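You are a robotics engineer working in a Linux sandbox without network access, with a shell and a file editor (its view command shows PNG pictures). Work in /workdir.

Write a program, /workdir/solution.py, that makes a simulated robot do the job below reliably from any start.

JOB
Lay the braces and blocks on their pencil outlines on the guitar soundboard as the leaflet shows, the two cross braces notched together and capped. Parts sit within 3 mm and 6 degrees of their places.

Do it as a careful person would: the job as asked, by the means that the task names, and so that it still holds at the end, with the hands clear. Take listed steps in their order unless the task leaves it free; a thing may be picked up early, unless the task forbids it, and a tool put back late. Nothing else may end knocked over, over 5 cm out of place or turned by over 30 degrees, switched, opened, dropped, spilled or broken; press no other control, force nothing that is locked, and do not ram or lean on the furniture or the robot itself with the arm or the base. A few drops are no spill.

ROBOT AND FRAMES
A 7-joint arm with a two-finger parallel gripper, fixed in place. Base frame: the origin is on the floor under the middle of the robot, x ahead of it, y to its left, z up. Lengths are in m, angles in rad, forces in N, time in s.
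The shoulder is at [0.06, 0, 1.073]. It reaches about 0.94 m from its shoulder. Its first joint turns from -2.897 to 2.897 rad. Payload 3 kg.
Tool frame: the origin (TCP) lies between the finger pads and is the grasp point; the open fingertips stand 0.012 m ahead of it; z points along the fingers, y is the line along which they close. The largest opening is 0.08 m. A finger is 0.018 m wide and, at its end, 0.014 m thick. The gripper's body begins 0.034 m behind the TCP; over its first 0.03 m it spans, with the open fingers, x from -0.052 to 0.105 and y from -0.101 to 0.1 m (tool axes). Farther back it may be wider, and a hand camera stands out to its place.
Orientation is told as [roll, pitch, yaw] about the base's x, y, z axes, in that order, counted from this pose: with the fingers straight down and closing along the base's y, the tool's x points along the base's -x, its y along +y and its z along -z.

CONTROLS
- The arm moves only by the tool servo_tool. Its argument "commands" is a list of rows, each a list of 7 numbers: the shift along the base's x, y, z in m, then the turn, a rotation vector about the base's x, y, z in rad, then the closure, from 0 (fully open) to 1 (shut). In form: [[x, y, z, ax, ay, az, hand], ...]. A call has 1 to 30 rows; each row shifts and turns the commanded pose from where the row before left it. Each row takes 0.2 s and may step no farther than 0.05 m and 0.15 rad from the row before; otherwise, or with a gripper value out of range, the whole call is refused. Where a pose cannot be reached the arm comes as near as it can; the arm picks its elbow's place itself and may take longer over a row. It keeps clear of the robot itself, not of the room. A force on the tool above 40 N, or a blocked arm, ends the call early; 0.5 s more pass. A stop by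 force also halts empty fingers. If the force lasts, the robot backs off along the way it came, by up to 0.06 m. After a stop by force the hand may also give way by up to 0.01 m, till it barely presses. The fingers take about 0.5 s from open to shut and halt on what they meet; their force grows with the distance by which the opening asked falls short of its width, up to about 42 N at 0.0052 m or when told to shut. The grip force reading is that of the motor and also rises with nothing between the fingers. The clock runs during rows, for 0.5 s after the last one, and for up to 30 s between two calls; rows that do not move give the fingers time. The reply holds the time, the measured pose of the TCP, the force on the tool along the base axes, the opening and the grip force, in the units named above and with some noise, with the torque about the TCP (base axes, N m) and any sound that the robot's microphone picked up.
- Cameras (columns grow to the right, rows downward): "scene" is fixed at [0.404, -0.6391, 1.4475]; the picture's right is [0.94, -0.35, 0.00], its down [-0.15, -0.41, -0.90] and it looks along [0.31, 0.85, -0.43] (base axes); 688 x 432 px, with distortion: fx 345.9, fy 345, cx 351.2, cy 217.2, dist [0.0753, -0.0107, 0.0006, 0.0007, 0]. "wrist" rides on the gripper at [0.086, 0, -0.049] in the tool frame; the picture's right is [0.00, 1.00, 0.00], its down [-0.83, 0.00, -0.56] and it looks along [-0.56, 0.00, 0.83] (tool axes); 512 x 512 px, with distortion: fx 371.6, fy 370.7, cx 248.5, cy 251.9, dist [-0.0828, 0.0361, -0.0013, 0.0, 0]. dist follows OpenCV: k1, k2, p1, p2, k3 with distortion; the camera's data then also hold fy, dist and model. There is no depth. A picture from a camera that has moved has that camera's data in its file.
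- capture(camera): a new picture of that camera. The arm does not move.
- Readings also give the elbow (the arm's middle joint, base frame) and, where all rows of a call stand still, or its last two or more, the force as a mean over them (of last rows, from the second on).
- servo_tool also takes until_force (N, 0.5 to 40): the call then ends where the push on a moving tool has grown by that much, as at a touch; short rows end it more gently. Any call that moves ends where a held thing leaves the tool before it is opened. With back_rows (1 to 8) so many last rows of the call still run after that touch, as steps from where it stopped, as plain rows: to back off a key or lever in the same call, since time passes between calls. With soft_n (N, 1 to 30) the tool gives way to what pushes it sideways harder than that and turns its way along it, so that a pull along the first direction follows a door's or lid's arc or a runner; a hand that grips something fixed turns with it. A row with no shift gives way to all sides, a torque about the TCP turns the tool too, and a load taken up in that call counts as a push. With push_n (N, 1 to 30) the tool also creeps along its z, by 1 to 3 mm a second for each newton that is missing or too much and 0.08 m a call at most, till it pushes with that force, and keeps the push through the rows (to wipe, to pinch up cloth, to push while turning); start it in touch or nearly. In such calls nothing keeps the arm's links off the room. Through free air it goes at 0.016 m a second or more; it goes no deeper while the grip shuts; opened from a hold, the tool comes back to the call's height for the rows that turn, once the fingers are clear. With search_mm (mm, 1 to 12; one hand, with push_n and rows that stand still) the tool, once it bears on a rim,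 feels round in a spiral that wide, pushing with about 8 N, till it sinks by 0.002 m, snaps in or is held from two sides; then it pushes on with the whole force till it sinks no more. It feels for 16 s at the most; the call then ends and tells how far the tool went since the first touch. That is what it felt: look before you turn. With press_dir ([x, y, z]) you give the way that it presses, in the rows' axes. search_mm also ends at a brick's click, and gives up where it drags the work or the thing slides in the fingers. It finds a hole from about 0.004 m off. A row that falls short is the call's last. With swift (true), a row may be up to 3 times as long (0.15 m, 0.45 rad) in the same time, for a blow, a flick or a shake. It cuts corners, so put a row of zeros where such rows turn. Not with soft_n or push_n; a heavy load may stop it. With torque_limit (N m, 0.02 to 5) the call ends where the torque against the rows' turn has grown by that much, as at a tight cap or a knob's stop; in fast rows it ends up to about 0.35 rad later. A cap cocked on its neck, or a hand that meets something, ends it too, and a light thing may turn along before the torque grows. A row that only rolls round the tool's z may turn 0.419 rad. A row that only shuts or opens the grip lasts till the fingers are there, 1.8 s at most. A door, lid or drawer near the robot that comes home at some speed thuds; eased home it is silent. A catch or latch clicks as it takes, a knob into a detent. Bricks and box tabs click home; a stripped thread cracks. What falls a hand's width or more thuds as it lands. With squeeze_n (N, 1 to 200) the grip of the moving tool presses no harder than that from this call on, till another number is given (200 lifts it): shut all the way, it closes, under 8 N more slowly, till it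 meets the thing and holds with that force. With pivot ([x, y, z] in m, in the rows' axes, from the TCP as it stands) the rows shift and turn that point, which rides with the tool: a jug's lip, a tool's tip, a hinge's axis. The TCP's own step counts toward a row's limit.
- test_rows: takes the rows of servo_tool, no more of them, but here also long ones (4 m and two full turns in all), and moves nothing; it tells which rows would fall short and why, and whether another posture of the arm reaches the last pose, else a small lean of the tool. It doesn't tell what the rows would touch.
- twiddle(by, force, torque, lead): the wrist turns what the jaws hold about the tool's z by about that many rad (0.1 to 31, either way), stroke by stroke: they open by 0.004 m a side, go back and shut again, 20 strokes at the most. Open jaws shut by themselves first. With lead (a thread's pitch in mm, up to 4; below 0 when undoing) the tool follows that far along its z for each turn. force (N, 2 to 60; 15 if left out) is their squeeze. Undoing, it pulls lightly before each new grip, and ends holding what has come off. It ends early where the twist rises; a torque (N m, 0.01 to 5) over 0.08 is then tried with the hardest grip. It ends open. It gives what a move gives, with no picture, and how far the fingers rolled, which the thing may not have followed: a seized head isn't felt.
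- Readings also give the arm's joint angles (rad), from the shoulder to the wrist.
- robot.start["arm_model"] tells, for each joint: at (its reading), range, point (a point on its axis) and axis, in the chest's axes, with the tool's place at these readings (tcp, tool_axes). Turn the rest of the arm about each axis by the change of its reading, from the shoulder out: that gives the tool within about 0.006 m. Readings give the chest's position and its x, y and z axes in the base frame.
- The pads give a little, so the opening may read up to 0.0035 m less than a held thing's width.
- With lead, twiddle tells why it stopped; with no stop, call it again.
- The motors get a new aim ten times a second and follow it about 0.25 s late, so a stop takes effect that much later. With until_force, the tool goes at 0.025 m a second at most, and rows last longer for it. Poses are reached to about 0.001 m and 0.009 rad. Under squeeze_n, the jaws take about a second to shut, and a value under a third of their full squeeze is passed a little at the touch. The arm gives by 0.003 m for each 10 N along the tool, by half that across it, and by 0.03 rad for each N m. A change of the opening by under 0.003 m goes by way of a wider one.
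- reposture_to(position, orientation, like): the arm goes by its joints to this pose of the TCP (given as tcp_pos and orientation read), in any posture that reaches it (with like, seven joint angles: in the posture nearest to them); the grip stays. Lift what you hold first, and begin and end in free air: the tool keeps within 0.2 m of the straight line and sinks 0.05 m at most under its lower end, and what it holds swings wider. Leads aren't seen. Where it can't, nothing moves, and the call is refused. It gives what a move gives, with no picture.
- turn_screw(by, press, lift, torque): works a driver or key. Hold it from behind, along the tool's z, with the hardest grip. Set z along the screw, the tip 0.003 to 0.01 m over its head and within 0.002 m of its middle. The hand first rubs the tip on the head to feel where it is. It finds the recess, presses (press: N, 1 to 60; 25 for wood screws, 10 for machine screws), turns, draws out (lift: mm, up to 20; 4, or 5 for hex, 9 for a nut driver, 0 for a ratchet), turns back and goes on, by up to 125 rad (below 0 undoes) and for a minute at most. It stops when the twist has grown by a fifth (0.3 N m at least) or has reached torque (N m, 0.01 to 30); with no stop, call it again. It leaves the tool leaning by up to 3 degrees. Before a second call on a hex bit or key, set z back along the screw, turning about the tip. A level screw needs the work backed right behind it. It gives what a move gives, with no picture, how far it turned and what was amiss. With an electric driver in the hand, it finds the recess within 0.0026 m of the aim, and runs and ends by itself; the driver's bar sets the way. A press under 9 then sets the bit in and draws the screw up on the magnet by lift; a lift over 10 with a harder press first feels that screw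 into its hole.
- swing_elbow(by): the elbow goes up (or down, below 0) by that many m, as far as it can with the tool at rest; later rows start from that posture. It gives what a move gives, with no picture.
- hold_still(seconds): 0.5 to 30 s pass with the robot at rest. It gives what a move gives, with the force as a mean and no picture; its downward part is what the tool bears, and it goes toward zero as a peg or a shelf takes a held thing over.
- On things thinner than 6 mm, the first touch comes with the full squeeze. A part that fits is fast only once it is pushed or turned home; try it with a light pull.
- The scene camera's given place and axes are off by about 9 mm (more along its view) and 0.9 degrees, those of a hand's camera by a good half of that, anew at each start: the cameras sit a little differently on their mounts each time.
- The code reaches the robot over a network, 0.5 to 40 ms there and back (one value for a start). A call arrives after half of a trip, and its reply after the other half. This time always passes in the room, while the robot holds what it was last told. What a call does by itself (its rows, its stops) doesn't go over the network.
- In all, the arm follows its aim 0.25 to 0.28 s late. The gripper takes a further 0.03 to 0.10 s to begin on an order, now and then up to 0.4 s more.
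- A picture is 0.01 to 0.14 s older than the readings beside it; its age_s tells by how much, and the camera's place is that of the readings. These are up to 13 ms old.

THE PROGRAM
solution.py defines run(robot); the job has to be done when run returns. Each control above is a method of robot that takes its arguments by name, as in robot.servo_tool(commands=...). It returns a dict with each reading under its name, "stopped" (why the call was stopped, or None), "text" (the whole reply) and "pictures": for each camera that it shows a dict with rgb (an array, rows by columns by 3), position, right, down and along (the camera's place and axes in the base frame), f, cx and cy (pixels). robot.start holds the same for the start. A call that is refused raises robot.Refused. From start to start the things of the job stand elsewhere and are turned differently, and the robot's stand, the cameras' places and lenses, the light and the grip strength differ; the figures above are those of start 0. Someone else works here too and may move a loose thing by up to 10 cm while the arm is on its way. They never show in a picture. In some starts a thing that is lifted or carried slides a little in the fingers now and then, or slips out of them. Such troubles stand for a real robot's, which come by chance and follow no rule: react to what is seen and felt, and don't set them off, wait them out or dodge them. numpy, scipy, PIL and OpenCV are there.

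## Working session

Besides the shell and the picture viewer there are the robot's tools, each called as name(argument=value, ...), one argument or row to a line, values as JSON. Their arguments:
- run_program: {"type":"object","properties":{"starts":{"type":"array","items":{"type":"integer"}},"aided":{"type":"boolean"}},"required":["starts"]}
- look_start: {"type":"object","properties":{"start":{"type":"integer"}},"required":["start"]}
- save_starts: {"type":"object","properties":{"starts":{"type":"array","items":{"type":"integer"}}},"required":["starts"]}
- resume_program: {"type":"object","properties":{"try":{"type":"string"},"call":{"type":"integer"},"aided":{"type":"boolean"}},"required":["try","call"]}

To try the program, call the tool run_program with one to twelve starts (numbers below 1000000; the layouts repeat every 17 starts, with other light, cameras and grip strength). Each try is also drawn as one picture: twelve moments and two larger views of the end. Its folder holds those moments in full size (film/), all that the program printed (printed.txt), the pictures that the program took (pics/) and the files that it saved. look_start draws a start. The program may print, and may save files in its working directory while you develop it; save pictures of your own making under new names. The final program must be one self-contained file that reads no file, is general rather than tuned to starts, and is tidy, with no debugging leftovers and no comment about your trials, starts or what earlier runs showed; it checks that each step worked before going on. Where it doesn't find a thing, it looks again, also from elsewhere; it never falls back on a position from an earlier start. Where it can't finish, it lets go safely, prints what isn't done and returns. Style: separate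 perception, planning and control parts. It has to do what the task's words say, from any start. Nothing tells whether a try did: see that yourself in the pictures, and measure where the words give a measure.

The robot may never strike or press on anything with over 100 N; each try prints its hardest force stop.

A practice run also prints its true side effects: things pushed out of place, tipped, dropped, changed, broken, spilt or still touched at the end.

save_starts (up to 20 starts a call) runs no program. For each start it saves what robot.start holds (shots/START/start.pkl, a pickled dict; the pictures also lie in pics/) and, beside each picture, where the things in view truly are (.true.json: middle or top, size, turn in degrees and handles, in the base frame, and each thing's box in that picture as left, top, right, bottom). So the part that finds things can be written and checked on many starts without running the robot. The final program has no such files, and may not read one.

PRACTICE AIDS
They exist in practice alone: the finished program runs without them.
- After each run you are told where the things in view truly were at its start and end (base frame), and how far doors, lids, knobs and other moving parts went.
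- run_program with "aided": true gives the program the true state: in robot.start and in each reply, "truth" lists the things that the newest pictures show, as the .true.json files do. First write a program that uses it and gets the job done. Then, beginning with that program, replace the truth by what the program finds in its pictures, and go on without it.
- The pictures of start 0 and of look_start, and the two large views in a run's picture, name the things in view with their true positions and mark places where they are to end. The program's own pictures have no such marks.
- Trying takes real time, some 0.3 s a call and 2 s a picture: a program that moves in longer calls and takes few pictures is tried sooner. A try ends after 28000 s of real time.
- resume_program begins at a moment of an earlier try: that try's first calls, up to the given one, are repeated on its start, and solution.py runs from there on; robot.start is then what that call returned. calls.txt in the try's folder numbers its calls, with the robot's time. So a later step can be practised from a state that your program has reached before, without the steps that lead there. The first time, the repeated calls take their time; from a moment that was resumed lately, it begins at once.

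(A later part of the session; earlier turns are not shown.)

```bash
cd /workdir && cat src/67_hands.py src/70_job.py; cat dev/build.sh dev/t_rec.py dev/t_drop.py dev/lib.py dev/edit.py
```

```text
# ======================================================================================
# Control: handling the parts
# ======================================================================================

SQUEEZE = 20
HOVER = 0.028


class NotchSearch:
    """The odds for where the notches meet, as shifts along the two braces, after each tap."""

    SHIFTS = np.arange(-0.008, 0.0081, 0.0001)

    def __init__(self):
        prior = (1 + np.square(self.SHIFTS / (0.9 * MM))) ** -1.5
        self.odds, self.half_in = np.outer(prior, prior), False

    def best(self):
        chances = ndimage.gaussian_filter(self.odds, 2.5)
        return self.SHIFTS[list(np.unravel_index(chances.argmax(), chances.shape))]

    def missed(self, shifts, half_in):
        """One notch alone lets the brace in halfway; from then on the lower brace follows that way."""
        first, second = 0.9 * np.exp(-np.square((self.SHIFTS - np.array(shifts)[:, None]) / (0.35 * MM)))
        first = first[:, None]
        if not half_in:
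            self.odds *= (1 - first) * (1 - second)
        elif self.half_in:
            self.odds *= 1 - first * second - 0.1 * np.maximum(first, second)
        else:
            self.odds *= first * (1 - second) + second * (1 - first) + 0.003
        self.half_in = half_in


class Handler:
    """Picks parts up and lays them down."""

    def __init__(self, arm, scout):
        self.arm, self.scout = arm, scout

    def carry(self, move):
        """Make the move; a part that can't be laid at its goal goes back to where it was."""
        part = move.part
        held = self.take(move)
        try:
            try:
                self.bring(move, held)
            except Trouble:
                self.put_back(move, held)
                raise
        except Dropped:
            spot = self.arm.pose[:3, 3]
            self.scout.parts.remove(part)
            self.arm.rise(0.05)
            self.scout.search_near(spot)
            raise

    def approach(self, part, pick, opening):
        """Bring the open fingers down on both sides of the part."""
        arm = self.arm
        arm.move_to(overlooking(pick), self.scout.room(), arm.hand_points())
        arm.open_to(opening)
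        if not self.scout.still_there(part):
            raise Trouble(f"the {part.shape.name} has been moved")
        if not np.allclose(overlooking(pick)[:2], pick[:2]):
            arm.go([shift(z=LIFT) @ pick], 0.005)
        depth = part.corners[:, 2].max() - apply(pick, finger_points(opening, opening))[:, 2].min()
        above = shift(z=min(0.006 + depth, arm.pose[2, 3] - pick[2, 3])) @ pick
        if not (touched := arm.feel(above, 5, 0.005)):
            arm.settle(above, 0.8 * MM)
            touched = arm.feel(pick, 3, 0.002) or arm.error(pick)[0][2] < -MM and arm.feel(pick, 3, 0.002)
        if touched and arm.error(pick)[0][2] < -2 * MM:
            arm.rise(LIFT)
            raise Trouble(f"the fingers met something over the {part.shape.name}")

    def take(self, move):
        """Grip the part; gives its pose in the tool's frame."""
        arm, part = self.arm, move.part
        self.approach(part, move.pick, move.opening)
        arm.shut(SQUEEZE)
        widest = np.hypot(*part.shape.size[1:]) if move.askew else move.width
        if not move.width - 3.5 * MM < arm.opening < widest + 1.5 * MM:
            self.let_go(move.opening)
            raise Trouble(f"the fingers didn't shut on the {part.shape.name}")
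        return inverse(move.hold) if move.askew else inverse(arm.pose) @ centred(part, arm.pose)

    def bring(self, move, held):
        arm, part, room = self.arm, move.part, self.scout.room(without=move.part)
        place = move.goal @ inverse(held)
        lower = next((other for other in self.scout.parts if part.shape is UPPER and other.shape is LOWER
                      and np.linalg.norm(lap(other.pose) - lap(move.goal)) < SLIDE_REACH), None)
        if lies_at(part, move.goal, SLIDE_REACH):
            self.slide(place)
        elif lower:
            over = shift(*(lap(lower.pose) - lap(move.goal))[:2]) @ place
            self.lift_to(shift(z=HOVER) @ over, room, held, part)
            self.mate(over, np.array([move.goal[:3, 0], lower.pose[:3, 0]]))
            self.slide(place)
        else:
            aside = roomy_side(room, move)
            self.lift_to(shift(z=HOVER) @ aside @ place, room, held, part)
            self.set_down(place, aside)
        part.pose = shift(z=move.goal[2, 3] - (arm.pose @ held)[2, 3]) @ arm.pose @ held
        if lower:
            lower.pose = shift(*(lap(part.pose) - lap(lower.pose))[:2]) @ lower.pose
        spare = next((s for s in (0.012, 0.008) if room.admits(place, move.width, move.width + s + 0.002)
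                      and not room.crowds(place, move.width, move.width + s)), RELEASE_GAP)
        self.let_go(max(move.width, arm.opening) + spare)

    def put_back(self, move, held):
        """Set the held part down where it was taken, or failing that, right under the hand."""
        arm, part = self.arm, move.part
        place = part.pose @ inverse(held)
        try:
            self.lift_to(shift(z=HOVER) @ place, self.scout.room(without=part), held, part)
        except Trouble:
            place = shift(z=self.scout.board[2, 3] + BENCH_Z - (arm.pose @ held)[2, 3]) @ arm.pose
        arm.feel(shift(z=-0.006) @ place, 2.5, 0.002)
        part.pose = arm.pose @ held
        self.let_go(move.opening)

    def lift_to(self, goal, room, held, part):
        arm = self.arm
        arm.rise(LIFT, 0.005)
        arm.move_to(goal, room, np.vstack([arm.hand_points(), apply(held, part.shape.skin(0.003))]), 0.03)

    def set_down(self, place, aside):
        arm = self.arm
        touched = arm.feel(shift(z=0.005) @ aside @ place, 3, 0.002)
        for _ in range(4):
            height = arm.pose[2, 3] - place[2, 3] + 0.003 if touched else 0.005
            arm.settle(shift(z=height) @ place, 0.6 * MM)
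            touched = arm.feel(shift(z=-0.006) @ place, 2.5)
            if np.abs(arm.error(place)[0][:2]).max() < 0.8 * MM:
                break

    def slide(self, place):
        """Shift the held part to its place while it barely clears the soundboard."""
        arm = self.arm
        for _ in range(4):
            gap, spin = arm.error(place)
            if np.abs(gap[:2]).max() < 0.5 * MM and abs(spin[2]) < 0.01:
                break
            arm.settle(shift(z=1.5 * MM - gap[2]) @ place, 0.4 * MM)
            arm.feel(shift(z=-0.003) @ place, 2.5)

    def mate(self, place, directions):
        """Tap the upper cross brace on the lower one till both notches take."""
        arm, search, height = self.arm, NotchSearch(), HOVER - 0.006
        for _ in range(40):
            target = shift(*search.best() @ directions) @ place
            arm.settle(shift(z=height) @ target, 0.4 * MM, tries=4)
            arm.feel(shift(z=-0.003) @ target, 3)
            gap = -arm.error(place)[0]
            if gap[2] < 3.5 * MM:
                return
            search.missed(np.linalg.solve(directions[:, :2].T, gap[:2]), half_in=gap[2] < 12 * MM)
            height = gap[2] + 0.002
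        raise Trouble("the notches don't meet")

    def drag(self, drag):
        arm = self.arm
        self.approach(drag.part, shift(z=0.003) @ drag.start, 0)
        if arm.feel(shift(z=-0.003) @ drag.start, 2.5):
            arm.follow([shift(*(drag.end - drag.start)[:3, 3]) @ arm.aim], 0.002, push_n=4)
            drag.part.pose = drag.goal
        arm.rise(LIFT)
        arm.open_to(FULL_OPENING)

    def let_go(self, opening):
        self.arm.open_to(min(opening, FULL_OPENING))
        self.arm.rise(LIFT)


# ======================================================================================
# The job
# ======================================================================================

TRIES = 24                  # steps that are spent on one place before it is given up
CLOSE, CLOSE_ENOUGH = 1.3 * MM, 2.1 * MM


class Job:
    def __init__(self, robot):
        self.arm = Arm(robot)
        self.scout = Scout(self.arm)
        self.handler = Handler(self.arm, self.scout)
        self.laid = {}
        self.tries, self.layings = [0] * len(PLACES), [0] * len(PLACES)
        self.moves = self.surveys = 0

    def work(self):
        """Lay all parts, then look them over and put them right till nothing more needs moving."""
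        self.scout.find_board()
        self.scout.survey()
        self.fill_places()
        for _ in range(5):
            moves = self.moves
            self.review()
            self.fill_places()
            if self.moves == moves:
                return

    def fill_places(self):
        while (number := self.next_place()) is not None:
            self.tries[number] += 1
            try:
                self.step(number)
            except (Trouble, Dropped) as trouble:
                print(f"Trying again: {trouble}.")
                if isinstance(trouble, Dropped):
                    self.review()
            self.laid = {n: part for n, part in self.laid.items() if part in self.scout.parts}

    def review(self):
        """Look the laid parts over; those that may have changed are no longer counted as laid."""
        changed = self.scout.review(list(self.laid.values())) if self.laid else []
        for number in [n for n, part in self.laid.items() if part in changed]:
            del self.laid[number]
            self.tries[number] = min(self.tries[number], TRIES - 2)

    def survey_again(self):
        """Find the loose parts anew, from other places than the last time."""
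        self.surveys += 1
        self.scout.survey(self.laid.values(), 0.26 if self.surveys % 2 else 0.31)

    def next_place(self):
        """The first open place in the leaflet's order that can be worked on."""
        for number, (shape, _) in enumerate(PLACES):
            if (number not in self.laid and self.tries[number] < TRIES
                    and (shape not in ON_THE_LAP or number - 1 in self.laid)):
                return number
        return None

    def step(self, number):
        """Measure the part for this place, and move it on unless it lies there."""
        scout, (shape, place) = self.scout, PLACES[number]
        goal = scout.board @ place
        part = self.choose(number, goal)
        scout.examine(part)
        if part.shape is not shape:
            return
        if lies_at(part, goal, CLOSE if self.layings[number] < 2 else CLOSE_ENOUGH):
            self.laid[number], self.layings[number] = part, 2
            return
        measured = [part]
        while True:
            loose = [p for p in scout.parts if not any(p is q for n, q in self.laid.items() if n < number)]
            move = plan_move(self.arm.kinematics, scout.bench, scout.parts, loose, part, goal)
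            if move is None:
                self.tries[number] += 5
                self.survey_again()
                raise Trouble(f"there is no way to hold the {shape.name}")
            unmeasured = [p for p in (move.part, move.support) if p and p not in measured]
            if not unmeasured:
                break
            scout.examine(unmeasured[0])
            measured.append(unmeasured[0])
        self.laid = {n: p for n, p in self.laid.items() if p is not move.part}
        self.moves += 1
        (self.handler.drag if isinstance(move, Drag) else self.handler.carry)(move)
        self.layings[number] += lies_at(part, goal, SLIDE_REACH)

    def choose(self, number, goal):
        """The nearest loose part that is, or may be, of the place's shape; the bench is searched if none is known."""
        shape = PLACES[number][0]
        kin = next((group for group in (*LOOKALIKES, NOTCHES) if shape in group), ())
        for searched in (False, True):
            parts = [p for p in self.scout.parts if p not in self.laid.values()
                     and (p.shape is shape or p.shape in kin and not p.sure)
                     and not any(lies_at(p, self.scout.board @ place, SLIDE_REACH)
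                                 for n, (other, place) in enumerate(PLACES) if n != number and other is p.shape)]
            if parts:
                return min(parts, key=lambda p: (p.shape is not shape, np.linalg.norm(p.middle - goal[:3, 3])))
            if not searched:
                self.survey_again()
        self.tries[number] += 5
        raise Trouble(f"no {shape.name} is in sight")


def run(robot):
    job = Job(robot)
    try:
        job.work()
    except Trouble as trouble:
        print(f"Stopped: {trouble}.")
    undone = [shape.name for number, (shape, _) in enumerate(PLACES) if number not in job.laid]
    print("Not laid: " + ", ".join(undone) if undone else "All parts lie on their outlines.")
#!/bin/bash
cd /workdir; cat src/*.py "$@" > solution.py; python3 -m py_compile solution.py
import pickle,time,resource
np.set_printoptions(suppress=True,linewidth=190,precision=2)
LOG=[];TAG=['cal'];TRUTH=[[]];JOB=[None];VERB=[]
def say(*a):
    VERB.append(' '.join(map(str,a)))
def _picture(self):
    self.send([self.aim]*2)
    r=self.robot.capture(camera='wrist'); p=dict(r['pictures']['wrist'])
    TRUTH[0]=r.get('truth') or []
    LOG.append(dict(tag=TAG[0],pic=None,tool=self.pose,opening=self.opening,truth=r.get('truth'),joints=self.reading['joint angles'],aim=self.aim))
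    with open('pics.pkl','ab') as f: pickle.dump(p,f)
    return View(p,self.pose,self.opening)
Arm.picture=_picture
def _wrap(cls,name,before=None,after=None):
    f=getattr(cls,name)
    def g(self,*a,**k):
        if before: before(self,*a,**k)
        r=f(self,*a,**k)
        if after: after(self,r,*a,**k)
        return r
    setattr(cls,name,g)
def _true(pt):
    if not TRUTH[0]: return None
    return min(TRUTH[0],key=lambda t:np.linalg.norm(np.array(t.get('centre',(9,9,9)))-pt))
def _tag(n): TAG[0]=n
def _loc(p,board):
    loc=inverse(board)@p.pose
    return '%s %s yaw %.1f tilt %.1f'%(p.shape.name,(apply(inverse(board),p.middle)*1e3).round(1),np.degrees(np.arctan2(loc[1,0],loc[0,0])),np.degrees(np.arccos(np.clip(loc[2,2],-1,1))))
STATES=[]
def _state(s): STATES.append((len(LOG),[(p.shape.name,p.pose,p.sure) for p in s.parts],[(r.shape.size,r.pose) for r in s.bench.risers]))
_wrap(Scout,'survey',lambda s,*a:_tag('survey%d'%len(LOG) if s.parts else 'survey'),lambda s,r,*a:(say('survey',len(s.parts),'parts'),_state(s)))
_wrap(Scout,'search_near',lambda s,*a:_tag('near%d'%len(LOG)),lambda s,r,*a:say('search_near',[_loc(p,s.board) for p in r]))
_wrap(Scout,'review',lambda s,*a:(_tag('review%d'%len(LOG)),_state(s)),lambda s,r,*a:say('review changed',[p.shape.name for p in r]))
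_identify=identify
FIT=[0]
def identify(*a):
    r=_identify(*a); FIT[0]=r.fit
    if r.fit<CRISP_ENOUGH: say('  poor fit %.2f'%r.fit,'pic',len(LOG))
    return r
def _ex(s,r,p):
    t=_true(p.middle)
    say('  examined',_loc(p,s.board),'fit %.2f'%FIT[0],'err',t and ((p.middle-t['centre'])*1e3).round(1),t and t['tilt'],'t',s.arm.reading['t'],'pic',len(LOG))
_wrap(Scout,'examine',lambda s,p:(_tag('close%d'%len(LOG)),_state(s)),_ex)
def _take(s,g):
    _tag('take%d'%len(LOG)); _state(s.scout)
    say('  take',g.part.shape.name,(g.hold[:3,3]*1e3).round(1),'lean %.0f/%.0f'%tuple(np.degrees(np.arccos(np.clip(-(p@g.hold)[2,2],-1,1))) for p in (g.part.pose,g.goal)),'open %.3f cost %.1f'%(g.opening,g.cost),'to',(apply(inverse(s.scout.board),g.goal[:3,3])*1e3).round(0))
HELD=[None]
def _inhand(s,what):
    if s.arm.robot.start.get('truth') and INHAND:
        s.arm.picture(); t=_true(apply(s.arm.pose,HELD[0])); t and say('    in hand',what,t['name'],((apply(inverse(s.arm.pose),t['centre'])-HELD[0])*1e3).round(1),'tilt',t['tilt'],'w %.1f'%(s.arm.opening*1e3))
INHAND=False
def _held(s,r,g):
    HELD[0]=apply(r,g.part.shape.middle); say('  held w %.1f f %.1f'%(s.arm.opening*1e3,s.arm.reading['grip_force']),(r[:3,3]*1e3).round(1))
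_wrap(Handler,'take',_take,_held)
_wrap(Handler,'set_down',lambda s,*a:_inhand(s,'hover'))
_wrap(Handler,'mate',lambda s,*a:_inhand(s,'hover'))
_wrap(Arm,'feel',None,lambda s,r,g,*a:say('   feel',r,(-s.error(g)[0]*1e3).round(2),np.degrees(-s.error(g)[1]).round(2),s.reading['wrist_force']))
_wrap(Arm,'send',None,lambda s,r,*a,**k:r and ('until_force' not in k or 'left' in r) and say('   STOP',r,s.reading['t'],s.reading['wrist_force']))
_wrap(Job,'step',lambda s,n:say('PLACE',n,PLACES[n][0].name))
_print=print
def print(*a): say('!!',*a,'[t %s]'%JOB[0].arm.reading['t']); 'again' in a[0] or 'Leaving' in a[0] or _print(*a)
_wrap(Job,'__init__',None,lambda s,r,*a:JOB.__setitem__(0,s))
def dump():
    job=JOB[0]
    open('log.txt','w').write('\n'.join(VERB)+'\n')
    pickle.dump(dict(log=LOG,board=job.scout.board,truth=job.arm.robot.start.get('truth'),states=STATES,parts=[(p.shape.name,p.pose) for p in job.scout.parts]),open('rec.pkl','wb'))
    _print('tries',job.tries,'pics',len(LOG),'MB',resource.getrusage(resource.RUSAGE_SELF).ru_maxrss//1024,'cpu',round(time.process_time()))
_run=run
def run(robot):
    try: _run(robot)
    finally: dump()
_wrap(Handler,'drag',lambda s,r:(_tag('drag%d'%len(LOG)),say('  DRAG',_loc(r.part,s.scout.board),'->',_loc(Part(r.part.shape,r.goal),s.scout.board))))

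_rng=np.random.default_rng()
DROP=[False];DROPPED={}
def _arm_drop(s,g):
    n=DROPPED.get(g.part.shape.name,0)
    DROP[0]=n<1 and not lies_at(g.part,g.goal,0.02) and _rng.random()<P_DROP.get(g.part.shape.name,P_ELSE)
    if DROP[0]: DROPPED[g.part.shape.name]=n+1
P_DROP={};P_ELSE=0.22
_wrap(Handler,'carry',_arm_drop)
_travel=Arm.travel
def _drop_travel(self,route,step=0.045):
    if DROP[0] and self.held_width:
        DROP[0]=False
        poses=[self.aim]+list(route); way=[p for a,b in zip(poses,poses[1:]) for p in between(a,b,0.01,0.1)]
        k=int(_rng.integers(1,len(way)+1))
        _travel(self,way[:k:6]+[way[k-1]],step)
        say('   TESTDROP at',(apply(inverse(JOB[0].scout.board),self.pose[:3,3])*1e3).round())
        self.open_to(self.opening+0.006)
        raise Dropped('test drop')
    return _travel(self,route,step)
Arm.travel=_drop_travel
import sys,pickle,glob,time,os,json
sys.path.insert(0,'/workdir/dev')
from mont import mont
for _f in sorted(glob.glob('/workdir/src/*.py')): exec(compile(open(_f).read(),_f,'exec'))
np.set_printoptions(suppress=True,linewidth=170,precision=3)
NAMES={'rosewood bridge plate':PLATE,'wide flat brace':FLAT,'soundhole strip':STRIP,'short soundhole block':SHORT,'lower cross brace':LOWER,'upper cross brace':UPPER,'rosewood lap cap':CAP,'thick upper bar':THICK,'long tone bar':TONE,'neck block':NECK,'tail block':TAIL,'finger brace':FINGER}
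class Rec:
    def __init__(self,i):
        f=i if isinstance(i,str) and not i.isdigit() else f'/workdir/rec/{i}.pkl'
        if os.path.isdir(f): f+='/rec.pkl'
        self.r=r=pickle.load(open(f,'rb')); self.log=r['log']; self.tags=[l['tag'] for l in self.log]
        if self.log[0]['pic'] is None:
            with open(os.path.dirname(f)+'/pics.pkl','rb') as g:
                for l in self.log: l['pic']=pickle.load(g)
        self.calviews=[self.raw(n) for n,t in enumerate(self.tags) if t=='cal']
        self.cal=Calibration(self.calviews,r['board']); self.board=self.cal.board
        self.truth=[]
        for l in [r]+[l for l in self.log if l['tag'] in('cal','survey')][:25]:
            for t in l['truth'] or []:
                if t['name'] in NAMES and not any(t['name']==u['name'] and np.allclose(t['centre'],u['centre'],atol=0.003) for u in self.truth): self.truth.append(t)
    def raw(self,n): l=self.log[n]; return View(l['pic'],l['tool'],l['opening'])
    bench=None
    def view(self,n):
        v=self.cal.correct(self.raw(n))
        if self.bench: self.bench.mark_relief(v)
        return v
    def views(self,tag,most=30): return [self.view(n) for n in [n for n,t in enumerate(self.tags) if t==tag][:most]]
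def tpose(t):
    s=NAMES[t['name']]; yaw=t['yaw']+(90 if s in(PLATE,NECK,TAIL) else 0)
    return shift(*t['centre'])@turn(z=np.radians(yaw))@shift(*-s.middle)
def u8(a): return np.clip(a,0,255).astype(np.uint8)[...,::-1].copy()
def draw(part,view,size=330,others=(),marks=None,gain=1.3):
    px=view.project(part.corners); c=(px.max(0)+px.min(0))/2; h=min(np.ptp(px,axis=0).max()/2+14,256); c=np.clip(c,h,512-h); k=size/(2*h)
    M=np.array([[k,0,(h-c[0])*k],[0,k,(h-c[1])*k]])
    im=cv2.warpAffine(u8(view.smooth*gain),M,(size,size),flags=cv2.INTER_CUBIC)
    pts,pix,out,ol,room=visible_edges(part,view,others,0.002)
    for p,o in zip(pix,ol): cv2.circle(im,tuple(np.round((M@[*p,1])*16).astype(int)),10,(255,255,0) if o else (255,0,255),-1,cv2.LINE_AA,4)
    return im
SH={s.name:s for s in NAMES.values()}
def scene(i):
    r=pickle.load(open(f'/workdir/rec/{i}.scene','rb')); b=Bench(r['board']); b.ground=np.round(r['ground'].astype(np.float32),3); b.mats=r['mats']
    return Kinematics(pickle.load(open(f'/workdir/shots/{i%17}/start.pkl','rb'))),b,[Part(SH[n],p) for n,p in r['parts']]
def desc(p,b):
    loc=inverse(b.board)@p.pose
    return '%s %s up %s'%(p.shape.name,(apply(inverse(b.board),p.middle)*1e3).round(1),loc[2,:3].round(2))
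def state(run,n,kin=None):
    """kinematics, bench, parts of a logged run at the last snapshot with at most n pictures"""
    R=Rec(run); R.bench=b=Bench(R.board,R.views('survey')); st=[s for s in R.r['states'] if s[0]<=n][-1]
    for size,pose in st[2]: b.add_riser(Part(min(RISERS.values(),key=lambda s:np.abs(s.size-size).sum()),pose))
    i=int(run.split('start')[-1])%17
    return R,Kinematics(pickle.load(open(f'/workdir/shots/{i}/start.pkl','rb'))),b,[Part(SH[m],p,sure=s) for m,p,s in st[1]]
def show(g,b):
    if g is None: return 'None'
    if isinstance(g,Drag): return 'DRAG '+desc(g.part,b)+' at %s to %s'%tuple((apply(inverse(b.board),q[:3,3])*1e3).round(1) for q in (g.start,g.end))
    return '%s -> %s hold %s lean %.0f/%.0f w %.0f/%.0f cost %.1f'%(g.part.shape.name,desc(Part(g.part.shape,g.goal),b)[len(g.part.shape.name):],(g.hold[:3,3]*1e3).round(1),*(np.degrees(np.arccos(np.clip(-(q@g.hold)[2,2],-1,1))) for q in (g.part.pose,g.goal)),g.width*1e3,g.opening*1e3,g.cost)+(' askew %.0f'%np.degrees(g.askew) if g.askew else '')
def settle(p,b):
    q=set_level(p,b,0.012)
    if q: p.pose=q.pose
def chain(kin,b,parts,p,goal,loose=None):
    for k in range(6):
        t=time.time(); g=plan_move(kin,b,parts,loose or parts,p,goal); print('   ',show(g,b),'%.1fs'%(time.time()-t),flush=True)
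        if g is None: return False
        g.part.pose=g.goal; settle(g.part,b)
        if lies_at(p,goal,0.001): return True
def sub(f,a,b,n=1):
    s=open(f).read(); assert s.count(a)>=1,(f,a); open(f,'w').write(s.replace(a,b) if n==0 else s.replace(a,b,n))
def between(f,a,z,new):
    s=open(f).read(); i=s.index(a); j=s.index(z,i) if z else len(s); open(f,'w').write(s[:i]+new+s[j:])
```

```bash
cd /workdir && cp -r src src_bak4 && cat dev/near.py dev/why.py dev/det.py dev/brief.sh dev/spot.py; ls runs | tail -40; ls runs/018_start40; free -m
```

```text
# replays the searches after drops: near.py [v] run:tagnumber ...   (or run for all of them)
exec(open('dev/lib.py').read())
def cases(run):
    R=Rec(run); R.bench=b=Bench(R.board,R.views('survey')); out=[]
    for tag in dict.fromkeys(t for t in R.tags if t.startswith('near')):
        n=int(tag[4:]); st=[s for s in R.r['states'] if s[0]<=n][-1]
        for size,pose in st[2]: b.add_riser(Part(min(RISERS.values(),key=lambda s:np.abs(s.size-size).sum()),pose))
        parts=[Part(SH[m],p,sure=s) for m,p,s in st[1]]
        idx=[i for i,t in enumerate(R.tags) if t==tag]
        truth={(t['name'],tuple(t['centre'])):t for i in idx for t in R.log[i]['truth'] or [] if t['name'] in NAMES}.values()
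        lost=[t for t in truth if not any(np.linalg.norm(p.middle-t['centre'])<0.003 and p.shape is NAMES[t['name']] for p in parts)]
        yield R,b,n,idx,parts,lost
def one(R,b,n,idx,parts,lost,name):
    for t in lost:
        s=NAMES[t['name']]; c=np.array(t['centre'])
        allt=[u for i in idx for u in R.log[i]['truth'] or []]
        cand=[p for p in parts if p.shape is s and not any(np.linalg.norm(p.middle-u['centre'])<0.003 for u in allt if 'centre' in u)]
        if not cand: continue
        gone=min(cand,key=lambda p:np.linalg.norm(p.middle-c)); known=[p for p in parts if p is not gone]
        vs=[R.view(i) for i in idx]; t0=time.time(); found=find_parts(vs,b,[s],known)
        res=' '.join('%s err %s tilt %.0f fit %.2f'%('ok ' if np.linalg.norm(p.middle-c)<0.005 else 'BAD',((p.middle-c)*1e3).round(),np.degrees(np.arccos(p.pose[2,2])),p.fit) for p in found) or 'NONE'
        print(name[-7:],n,len(idx),s.name,(apply(inverse(R.board),c)*1e3).round(),t['tilt'],'->',res,'%.1fs'%(time.time()-t0),flush=True)
if __name__=='__main__':
  for a in sys.argv[1:]:
    run,*only=a.split(':')
    for c in cases('runs/'+run):
        if not only or str(c[2]) in only: one(*c,run)
exec(open('dev/near.py').read().split("if __name__")[0])
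C=[None]
_g=guesses
def guesses(shape,points,ground,lenient):
    gs=list(_g(shape,points,ground,lenient)); c=apply(inverse(B.board),C[0])
    if np.linalg.norm(points[:,:2]-c[:2],axis=1).min()<0.02: print('   blob',len(points),(points.mean(0)*1e3).round(),(np.ptp(points,axis=0)*1e3).round(),'guesses',len(gs),'lenient',lenient)
    return gs
_c=crispness
def crispness(part,views,others):
    r=_c(part,views,others)
    if np.linalg.norm(part.middle-C[0])<0.03: print('      option',((part.middle-C[0])*1e3).round(1),'tilt %.0f crisp %.2f seen %.1f'%(np.degrees(np.arccos(part.pose[2,2])),r,part.seen),B.bears(part))
    return r
for a in sys.argv[1:]:
    run,n,name=a.split(':')
    for c in cases('runs/'+run):
        if str(c[2])==n:
            B=c[1]
            for t in c[5]:
                if name in t['name']: C[0]=np.array(t['centre']); one(*c[:5],[t],run)
exec(open('dev/lib.py').read())
def report(parts,truth,verbose=False):
    used=set()
    for t in truth:
        s=NAMES[t['name']]; c=np.array(t['centre'])
        if not parts: print('   MISSING',t['name']); continue
        p=min(parts,key=lambda p:np.linalg.norm(p.middle-c)); d=(p.middle-c)*1e3; used.add(p)
        tilt=np.degrees(np.arccos(np.clip(p.pose[2,2],-1,1)))
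        yaw=np.degrees(np.arctan2(p.pose[1,0],p.pose[0,0]))-t['yaw']-(90 if s in(PLATE,NECK,TAIL) else 0)
        per=360 if s in(LOWER,UPPER,PLATE) else 180; yaw=(yaw+per/2)%per-per/2
        bad=p.shape is not s or np.abs(d).max()>2.5 or abs(tilt-t['tilt'])>4 or abs(yaw)>4 
        if bad or verbose: print('  ','BAD' if bad else '   ',t['name'],'->',p.shape.name,d.round(1),'tilt',round(tilt,1),t['tilt'],'yaw',round(yaw,1),'fit %.2f seen %.1f'%(p.fit,p.seen))
    for p in parts:
        if p not in used and p.shape is not FINGER: print('   extra',p.shape.name,p.middle,'fit %.2f'%p.fit)
if __name__=='__main__':
  for i in sys.argv[2:]:
    R=Rec(i); vs=R.views('survey',18); t=time.time()
    b=Bench(R.board,vs); t1=time.time()
    parts=find_parts(vs,b,[s for s,_ in PLACES],[])
    print(i,len(parts),'t %.1f %.1f'%(t1-t,time.time()-t1),[(m[:2,3].round(3),float(np.degrees(rotation_vector(m))[2].round(1))) for m in b.mats],flush=True)
    report(parts,R.truth,sys.argv[1]=='v'); print('   fits',' '.join('%s %.2f'%(p.shape.name[:3],p.fit) for p in parts)); pickle.dump([(p.shape.name,p.pose) for p in parts],open(f'rec/{i}.parts','wb')); del R,vs
#!/bin/bash
# the log without the uneventful places
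python3 - "$@" <<'P'
import sys,re
for d in sys.argv[1:]:
    print('=====',d); blocks=[];cur=None
    for l in open(d+'/log.txt'):
        l=l.rstrip()
        if l.startswith('PLACE'):
            if cur is None or cur[0]!=l: cur=[l]; blocks.append(cur)
            continue
        if l.startswith('   feel') or l.startswith('  held'): continue
        if cur is None: cur=['START']; blocks.append(cur)
        l=re.sub(r'soundhole |cross |long |wide |upper bar','',l); l=re.sub(r' +',' ',l).replace('[ ','[').replace('Trying again: ','').replace('examined ','ex ')
        l=re.sub(r' t [0-9.]+ pic',' pic',l); l=re.sub(r' \[t [0-9.]+\]','',l); l=l.replace('; the commanded pose is now the measured one','')
        cur.append(l)
    for b in blocks:
        if len(b)>4 or any('!!' in l for l in b): print('\n'.join(b))
P
# spot.py run x y z(mm, board) first last [half]: crops of all pictures in that range that show the spot, with masks
exec(open('dev/lib.py').read())
run=sys.argv[1]; pt=np.array(list(map(float,sys.argv[2:5])))*MM; a,z=map(int,sys.argv[5:7]); half=float(sys.argv[7])*MM if len(sys.argv)>7 else 0.06
R=Rec(run); P=apply(R.board,pt); ims=[]
for n in range(a,z):
    v=R.view(n); c=v.project(P[None])
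    if not v.shows(c).all() or len(ims)>=12: continue
    c=c[0]; h=half*v.focal[0]/np.linalg.norm(v.pose[:3,3]-P); k=110/h
    M=np.array([[k,0,(h-c[0])*k],[0,k,(h-c[1])*k]])
    im=cv2.warpAffine(u8(255*(v.smooth/255)**0.7),M,(220,220),flags=cv2.INTER_CUBIC); cv2.putText(im,str(n),(3,14),0,0.5,(255,255,0))
    m=cv2.warpAffine(np.dstack([v.masks['dark'],v.masks['felt']//3,v.masks['spruce']]),M,(220,220))
    ims.append(np.vstack([im,m]))
while len(ims)%6: ims.append(np.zeros_like(ims[0]))
cv2.imwrite('v/spot.png',np.vstack([np.hstack(ims[i:i+6]) for i in range(0,len(ims),6)]))
013_start2
013_start3
013_start5
013_start6
013_start7
013_start8
013_start9
014_start1
014_start14
014_start7
015_start1
015_start18
015_start24
015_start7
016_start24
016_start7
017_start34
017_start35
017_start38
017_start39
017_start40
017_start41
017_start43
017_start44
017_start46
017_start47
017_start48
017_start50
018_start34
018_start38
018_start39
018_start40
018_start41
018_start42
018_start43
018_start45
018_start46
018_start47
018_start49
018_start50
calls.txt
film
film.png
log.txt
pics
pics.pkl
printed.txt
rec.pkl
solution.py
               total        used        free      shared  buff/cache   available
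Mem:            3987         385        3156          13         700        3602
Swap:              0           0           0
```

```bash
cd /workdir && for s in 40; do grep -v "feel" runs/018_start$s/log.txt | cut -c1-200 | head -120; done
```

```text
survey 17 parts
PLACE 0 wide flat brace
  examined wide flat brace [ 68.6 322.   -1.5] yaw 173.0 tilt 0.0 fit 0.82 err [-0.1 -0.2  0.4] 0 t 125.1 pic 28
  take wide flat brace [-0.  0. 13.] lean 0/0 open 0.023 cost 1.2 to [  0. 146.   0.]
  held w 15.2 f 20.8 [-0.1 -0.  12.2]
PLACE 0 wide flat brace
  examined wide flat brace [ -0.8 146.3   2.5] yaw -179.8 tilt 0.0 fit 0.83 err [0.3 0.2 0.4] 0 t 167.7 pic 32
PLACE 1 bridge plate
  examined bridge plate [ 77.9 274.5  -2. ] yaw -6.9 tilt 0.0 fit 0.69 err [ 0.1  0.3 -0.1] 0 t 184.4 pic 35
  take bridge plate [ 0.  0. 13.] lean 0/0 open 0.044 cost 0.2 to [  0. -54.   0.]
  held w 31.1 f 18.9 [-0.2  0.  12.8]
PLACE 1 bridge plate
  examined bridge plate [ -0.3 -54.2   2. ] yaw 0.1 tilt 0.0 fit 0.71 err [-0.4 -0.3 -0.1] 0 t 230.7 pic 39
PLACE 2 short soundhole block
  examined short soundhole block [-189.4  117.   -19.5] yaw 46.5 tilt 0.0 fit 0.59 err [-0.3  0.1  0.4] 0 t 249.8 pic 42
  take short soundhole block [ 2.1  0.  14.8] lean 10/10 open 0.019 cost 3.1 to [ 0. 26.  0.]
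  held w 6.3 f 22.1 [-0.6 -0.  14.4]
PLACE 2 short soundhole block
  examined short soundhole block [ 0.1 25.6  4.5] yaw 0.3 tilt 0.0 fit 0.64 err [ 0.1 -0.5  0.4] 0 t 299.0 pic 46
PLACE 3 soundhole strip
  examined soundhole strip [-62.5 337.7  -1. ] yaw 173.2 tilt 0.0 fit 0.75 err [-0.3 -0.4 -0.1] 0 t 311.0 pic 49
  take soundhole strip [-0.  0. 13.] lean 0/0 open 0.022 cost 0.2 to [52. 90.  0.]
!! Trying again: the fingers didn't shut on the soundhole strip. [t 326.9]
PLACE 3 soundhole strip
  examined soundhole strip [-62.4 337.7  -1. ] yaw 172.8 tilt 0.0 fit 0.74 err [-0.1 -0.3 -0.1] 0 t 341.1 pic 53
  take soundhole strip [-0.  0. 13.] lean 0/0 open 0.022 cost 0.2 to [52. 90.  0.]
  held w 8.9 f 21.3 [-0.3 -0.  13.3]
   TESTDROP at [-38. 284.  44.]
search_near ['soundhole strip [-18.9 240.9 -12.5] yaw -135.7 tilt 90.0']
!! Trying again: test drop. [t 385.4]
review changed []
PLACE 3 soundhole strip
  examined soundhole strip [-19.3 241.6 -11.9] yaw -136.0 tilt 80.9 fit 0.70 err [-0.1  0.5 -0.1] 103 t 424.5 pic 68
  take soundhole strip [-2.1 11.2  3. ] lean 12/10 open 0.018 cost 1.9 to [  0. 324.  -7.]
  held w 5.2 f 19.0 [ 0.  -3.  12.4]
PLACE 3 soundhole strip
  examined soundhole strip [ -0.9 323.6  -7. ] yaw -49.1 tilt 90.0 fit 0.66 err [ 0.3 -0.4 -0.1] 90 t 499.9 pic 72
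  take soundhole strip [-0.  11.6  2.1] lean 30/19 open 0.058 cost 7.7 to [-118. -403.   -2.]
  held w 45.2 f 17.9 [-7.5  0.   9.7]
PLACE 3 soundhole strip
  examined soundhole strip [-129.9  347.2   -1. ] yaw 173.2 tilt 0.0 fit 0.74 err [ 0.4  0.2 -0.1] 0 t 567.6 pic 76
  take soundhole strip [-0.  0. 13.] lean 0/0 open 0.022 cost 0.2 to [52. 90.  0.]
  held w 9.2 f 20.8 [-0.   0.  12.9]
PLACE 3 soundhole strip
  examined soundhole strip [52.4 90.3  3. ] yaw -90.1 tilt 0.0 fit 0.73 err [ 0.4  0.1 -0.1] 0 t 618.6 pic 80
PLACE 4 soundhole strip
  examined soundhole strip [-118.2 -397.8   -8.6] yaw -179.8 tilt 3.5 fit 0.67 err [-0.6  0.2  0.2] 0 t 633.9 pic 83
  take soundhole strip [-0.  -2.1 14.5] lean 7/10 open 0.058 cost 4.4 to [-52.  90.   0.]
  held w 45.2 f 18.3 [ 0.5  0.  15.7]
PLACE 4 soundhole strip
  examined soundhole strip [-51.8  90.2   3. ] yaw 89.9 tilt 0.0 fit 0.82 err [ 0.2  0.2 -0.1] 0 t 686.4 pic 87
PLACE 5 lower cross brace
  examined lower cross brace [ 87.2 470.2 -16.5] yaw 164.1 tilt 0.0 fit 0.66 err [-0.4  0.  -0.6] 0 t 707.8 pic 90
  take lower cross brace [ 0.   0.  18.1] lean 0/0 open 0.019 cost 0.9 to [ 21. -19.   0.]
!! Trying again: the fingers met something over the lower cross brace. [t 729.8]
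PLACE 5 lower cross brace
  examined lower cross brace [ 87.4 470.1 -16.5] yaw 164.1 tilt 0.0 fit 0.67 err [-0.2 -0.1 -0.6] 0 t 741.9 pic 94
  take lower cross brace [ 0.   0.  18.1] lean 0/0 open 0.019 cost 0.9 to [ 21. -19.   0.]
!! Trying again: the fingers met something over the lower cross brace. [t 763.1]
PLACE 5 lower cross brace
  examined lower cross brace [ 87.3 470.2 -16.5] yaw 164.1 tilt 0.0 fit 0.65 err [-0.3  0.1 -0.6] 0 t 775.2 pic 98
  take lower cross brace [ 0.   0.  18.1] lean 0/0 open 0.019 cost 0.9 to [ 21. -19.   0.]
!! Trying again: the fingers met something over the lower cross brace. [t 796.4]
PLACE 5 lower cross brace
  examined lower cross brace [ 87.3 470.3 -16.5] yaw 164.1 tilt 0.0 fit 0.61 err [-0.3  0.2 -0.6] 0 t 808.6 pic 102
  take lower cross brace [ 0.   0.  18.1] lean 0/0 open 0.019 cost 0.9 to [ 21. -19.   0.]
!! Trying again: the fingers met something over the lower cross brace. [t 830.7]
PLACE 5 lower cross brace
  examined lower cross brace [ 87.3 470.3 -16.5] yaw 164.1 tilt 0.0 fit 0.68 err [-0.3  0.1 -0.6] 0 t 843.6 pic 106
  take lower cross brace [ 0.   0.  18.1] lean 0/0 open 0.019 cost 0.9 to [ 21. -19.   0.]
!! Trying again: the fingers met something over the lower cross brace. [t 864.5]
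PLACE 5 lower cross brace
  examined lower cross brace [ 87.2 470.3 -16.5] yaw 164.1 tilt 0.0 fit 0.68 err [-0.4  0.2 -0.6] 0 t 876.9 pic 110
  take lower cross brace [ 0.   0.  18.1] lean 0/0 open 0.019 cost 0.9 to [ 21. -19.   0.]
!! Trying again: the fingers met something over the lower cross brace. [t 896.7]
PLACE 5 lower cross brace
  examined lower cross brace [ 87.5 470.3 -16.5] yaw 164.1 tilt 0.0 fit 0.66 err [-0.1  0.1 -0.6] 0 t 908.8 pic 114
  take lower cross brace [ 0.   0.  18.1] lean 0/0 open 0.019 cost 0.9 to [ 21. -19.   0.]
!! Trying again: the fingers met something over the lower cross brace. [t 929.0]
PLACE 5 lower cross brace
  examined lower cross brace [ 87.5 470.3 -16.5] yaw 164.1 tilt 0.0 fit 0.66 err [-0.1  0.1 -0.6] 0 t 941.0 pic 118
  take lower cross brace [ 0.   0.  18.1] lean 0/0 open 0.019 cost 0.9 to [ 21. -19.   0.]
!! Trying again: the fingers met something over the lower cross brace. [t 961.6]
PLACE 5 lower cross brace
  examined lower cross brace [ 87.5 470.4 -16.5] yaw 164.1 tilt 0.0 fit 0.63 err [-0.1  0.2 -0.6] 0 t 973.8 pic 122
  take lower cross brace [ 0.   0.  18.1] lean 0/0 open 0.019 cost 0.9 to [ 21. -19.   0.]
!! Trying again: the fingers met something over the lower cross brace. [t 994.1]
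PLACE 5 lower cross brace
  examined lower cross brace [ 87.2 470.4 -16.5] yaw 164.1 tilt 0.0 fit 0.67 err [-0.4  0.2 -0.6] 0 t 1006.3 pic 126
  take lower cross brace [ 0.   0.  18.1] lean 0/0 open 0.019 cost 0.9 to [ 21. -19.   0.]
!! Trying again: the fingers met something over the lower cross brace. [t 1028.4]
PLACE 5 lower cross brace
  examined lower cross brace [ 87.2 470.3 -16.5] yaw 164.1 tilt 0.0 fit 0.66 err [-0.4  0.2 -0.6] 0 t 1041.3 pic 130
  take lower cross brace [ 0.   0.  18.1] lean 0/0 open 0.019 cost 0.9 to [ 21. -19.   0.]
!! Trying again: the fingers met something over the lower cross brace. [t 1062.5]
PLACE 5 lower cross brace
  examined lower cross brace [ 87.3 470.3 -16.5] yaw 164.1 tilt 0.0 fit 0.66 err [-0.3  0.1 -0.6] 0 t 1074.7 pic 134
  take lower cross brace [ 0.   0.  18.1] lean 0/0 open 0.019 cost 0.9 to [ 21. -19.   0.]
!! Trying again: the fingers met something over the lower cross brace. [t 1097.7]
PLACE 5 lower cross brace
  examined lower cross brace [ 87.2 470.4 -16.5] yaw 164.1 tilt 0.0 fit 0.67 err [-0.4  0.2 -0.6] 0 t 1109.9 pic 138
  take lower cross brace [ 0.   0.  18.1] lean 0/0 open 0.019 cost 0.9 to [ 21. -19.   0.]
  held w 6.5 f 20.3 [ 0.3  0.  17.5]
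PLACE 5 lower cross brace
  examined lower cross brace [ 20.7 -18.6   7.5] yaw -42.2 tilt 0.0 fit 0.76 err [-0.3  0.2  0.4] 0 t 1170.3 pic 142
PLACE 6 upper cross brace
  examined upper cross brace [ 23.8 405.3  -4.5] yaw 179.9 tilt 0.0 fit 0.67 err [-0.8  0.2  0.4] 0 t 1187.3 pic 145
  take upper cross brace [-0.   0.  18.1] lean 0/0 open 0.019 cost 0.8 to [-21. -19.   0.]
  held w 6.7 f 19.1 [ 0.3  0.  16.8]
PLACE 6 upper cross brace
  examined upper cross brace [-20.2 -18.3   7.5] yaw -138.2 tilt 0.0 fit 0.72 err [-0.2 -0.4  0.4] 0 t 1264.8 pic 149
PLACE 7 lap cap
  poor fit 0.29 pic 152
search_near ['lap cap [-45.7 290.4  -1.8] yaw 170.2 tilt 0.0']
!! Trying again: the lap cap isn't where it was seen. [t 1311.4]
PLACE 7 lap cap
  examined lap cap [-45.8 290.5  -1.5] yaw 169.7 tilt 0.0 fit 0.63 err [0.4 0.4 0.4] 0 t 1327.0 pic 160
  take lap cap [-0.   0.  14.2] lean 0/0 open 0.019 cost 0.9 to [ 0.  0. 15.]
  held w 5.9 f 21.3 [ 0.   0.  13.7]
PLACE 7 lap cap
```

```bash
cd /workdir && grep -n -A4 "take lower" runs/018_start40/log.txt | cut -c1-160 | head -20; grep -n -B1 -A5 "take soundhole strip" runs/018_start40/log.txt | cut -c1-160 | head -12; grep -v "feel" runs/018_start40/log.txt | cut -c1-200 | tail -32; timeout 200 python3 dev/spot.py runs/018_start40 87 470 -20 87 95 50
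```

```text
87:  take lower cross brace [ 0.   0.  18.1] lean 0/0 open 0.019 cost 0.9 to [ 21. -19.   0.]
88-   feel False [ 0.29 -0.41  0.54] [-0.17  0.05 -0.04] [-0.4, 0.2, 0.2]
89-   feel True [ 0.69 -0.61  6.24] [-0.17  0.05 -0.04] [0.3, -0.1, -0.2]
90-!! Trying again: the fingers met something over the lower cross brace. [t 729.8]
91-PLACE 5 lower cross brace
--
93:  take lower cross brace [ 0.   0.  18.1] lean 0/0 open 0.019 cost 0.9 to [ 21. -19.   0.]
94-   feel False [ 0.2   0.27 -0.26] [0.03 0.11 0.01] [-0.2, -0.2, 0.1]
95-   feel True [0.7  0.17 6.34] [ 0.03  0.11 -0.1 ] [-0.3, -0.5, 0.3]
96-!! Trying again: the fingers met something over the lower cross brace. [t 763.1]
97-PLACE 5 lower cross brace
--
99:  take lower cross brace [ 0.   0.  18.1] lean 0/0 open 0.019 cost 0.9 to [ 21. -19.   0.]
100-   feel False [1.44 0.23 1.14] [ 0.03 -0.31 -0.02] [0.9, 1.1, -0.1]
101-   feel True [-0.06 -0.07  6.24] [ 0.16  0.13 -0.02] [-0.3, 0.8, 0.1]
102-!! Trying again: the fingers met something over the lower cross brace. [t 796.4]
103-PLACE 5 lower cross brace
--
105:  take lower cross brace [ 0.   0.  18.1] lean 0/0 open 0.019 cost 0.9 to [ 21. -19.   0.]
106-   feel False [-0.54  0.03 -0.56] [-0.02 -0.06 -0.08] [0.2, 0.4, 0.4]
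33-  examined soundhole strip [-62.5 337.7  -1. ] yaw 173.2 tilt 0.0 fit 0.75 err [-0.3 -0.4 -0.1] 0 t 311.0 pic 49
34:  take soundhole strip [-0.  0. 13.] lean 0/0 open 0.022 cost 0.2 to [52. 90.  0.]
35-   feel False [-0.55 -0.12 -0.86] [-0.   -0.   -0.05] [0.0, -0.3, -0.3]
36-   feel False [-0.25 -0.22 -1.06] [-0.   -0.   -0.05] [0.1, -0.4, -0.4]
37-!! Trying again: the fingers didn't shut on the soundhole strip. [t 326.9]
38-PLACE 3 soundhole strip
39-  examined soundhole strip [-62.4 337.7  -1. ] yaw 172.8 tilt 0.0 fit 0.74 err [-0.1 -0.3 -0.1] 0 t 341.1 pic 53
40:  take soundhole strip [-0.  0. 13.] lean 0/0 open 0.022 cost 0.2 to [52. 90.  0.]
41-   feel False [-1.23 -0.18 -0.46] [ 0.11 -0.01  0.1 ] [0.0, -0.5, 0.2]
42-   feel False [-0.33  0.32  0.34] [ 0.11 -0.01  0.22] [0.1, -0.2, 0.7]
43-  held w 8.9 f 21.3 [-0.3 -0.  13.3]
44-   TESTDROP at [-38. 284.  44.]
PLACE 13 finger brace
  examined finger brace [ -37.8 -286.7   -7. ] yaw 179.8 tilt 0.0 fit 0.71 err [-0.1  0.2 -0.1] 0 t 2596.4 pic 410
  take finger brace [-0.   0.  13.5] lean 0/0 open 0.018 cost 0.1 to [-67. -18.   0.]
  held w 5.3 f 19.3 [ 0.4 -0.  14.2]
PLACE 13 finger brace
  examined finger brace [-66.8 -18.4   5. ] yaw 131.7 tilt 0.0 fit 0.61 err [ 0.2  0.5 -0.1] 0 t 2641.2 pic 414
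PLACE 14 finger brace
  examined finger brace [-117.8 -286.9   -7. ] yaw 179.9 tilt 0.0 fit 0.67 err [84.9 71.2  7.9] 102 t 2659.7 pic 417
  take finger brace [-0.   0.  13.5] lean 0/0 open 0.018 cost 0.1 to [-98. -46.   0.]
  held w 5.0 f 19.3 [ 0.4  0.  14.3]
PLACE 14 finger brace
  examined finger brace [-97.6 -46.8   4.3] yaw 131.9 tilt 0.6 fit 0.76 err [-30.7 -27.8  -0.8] 0 t 2701.7 pic 421
PLACE 15 neck block
  examined neck block [-111.5 -470.8   11.4] yaw 135.8 tilt 18.8 fit 0.56 err [0.  0.2 0.3] 18 t 2720.6 pic 424
  take neck block [ 0.  0. 45.] lean 19/0 open 0.040 cost 0.8 to [  0. 174.   0.]
  held w 27.7 f 18.4 [ 0.5  0.  44.6]
PLACE 15 neck block
  examined neck block [ -0.  174.5  28. ] yaw -179.8 tilt 0.0 fit 0.44 err [ 0.1  0.4 -0.1] 0 t 2767.8 pic 428
PLACE 16 tail block
survey 16 parts
!! Trying again: no tail block is in sight. [t 2839.7]
PLACE 16 tail block
survey 16 parts
!! Trying again: no tail block is in sight. [t 2931.7]
PLACE 16 tail block
survey 16 parts
!! Trying again: no tail block is in sight. [t 3025.1]
PLACE 16 tail block
survey 16 parts
!! Trying again: no tail block is in sight. [t 3121.7]
review changed []
!! Not laid: finger brace, finger brace, tail block [t 3172.1]
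```

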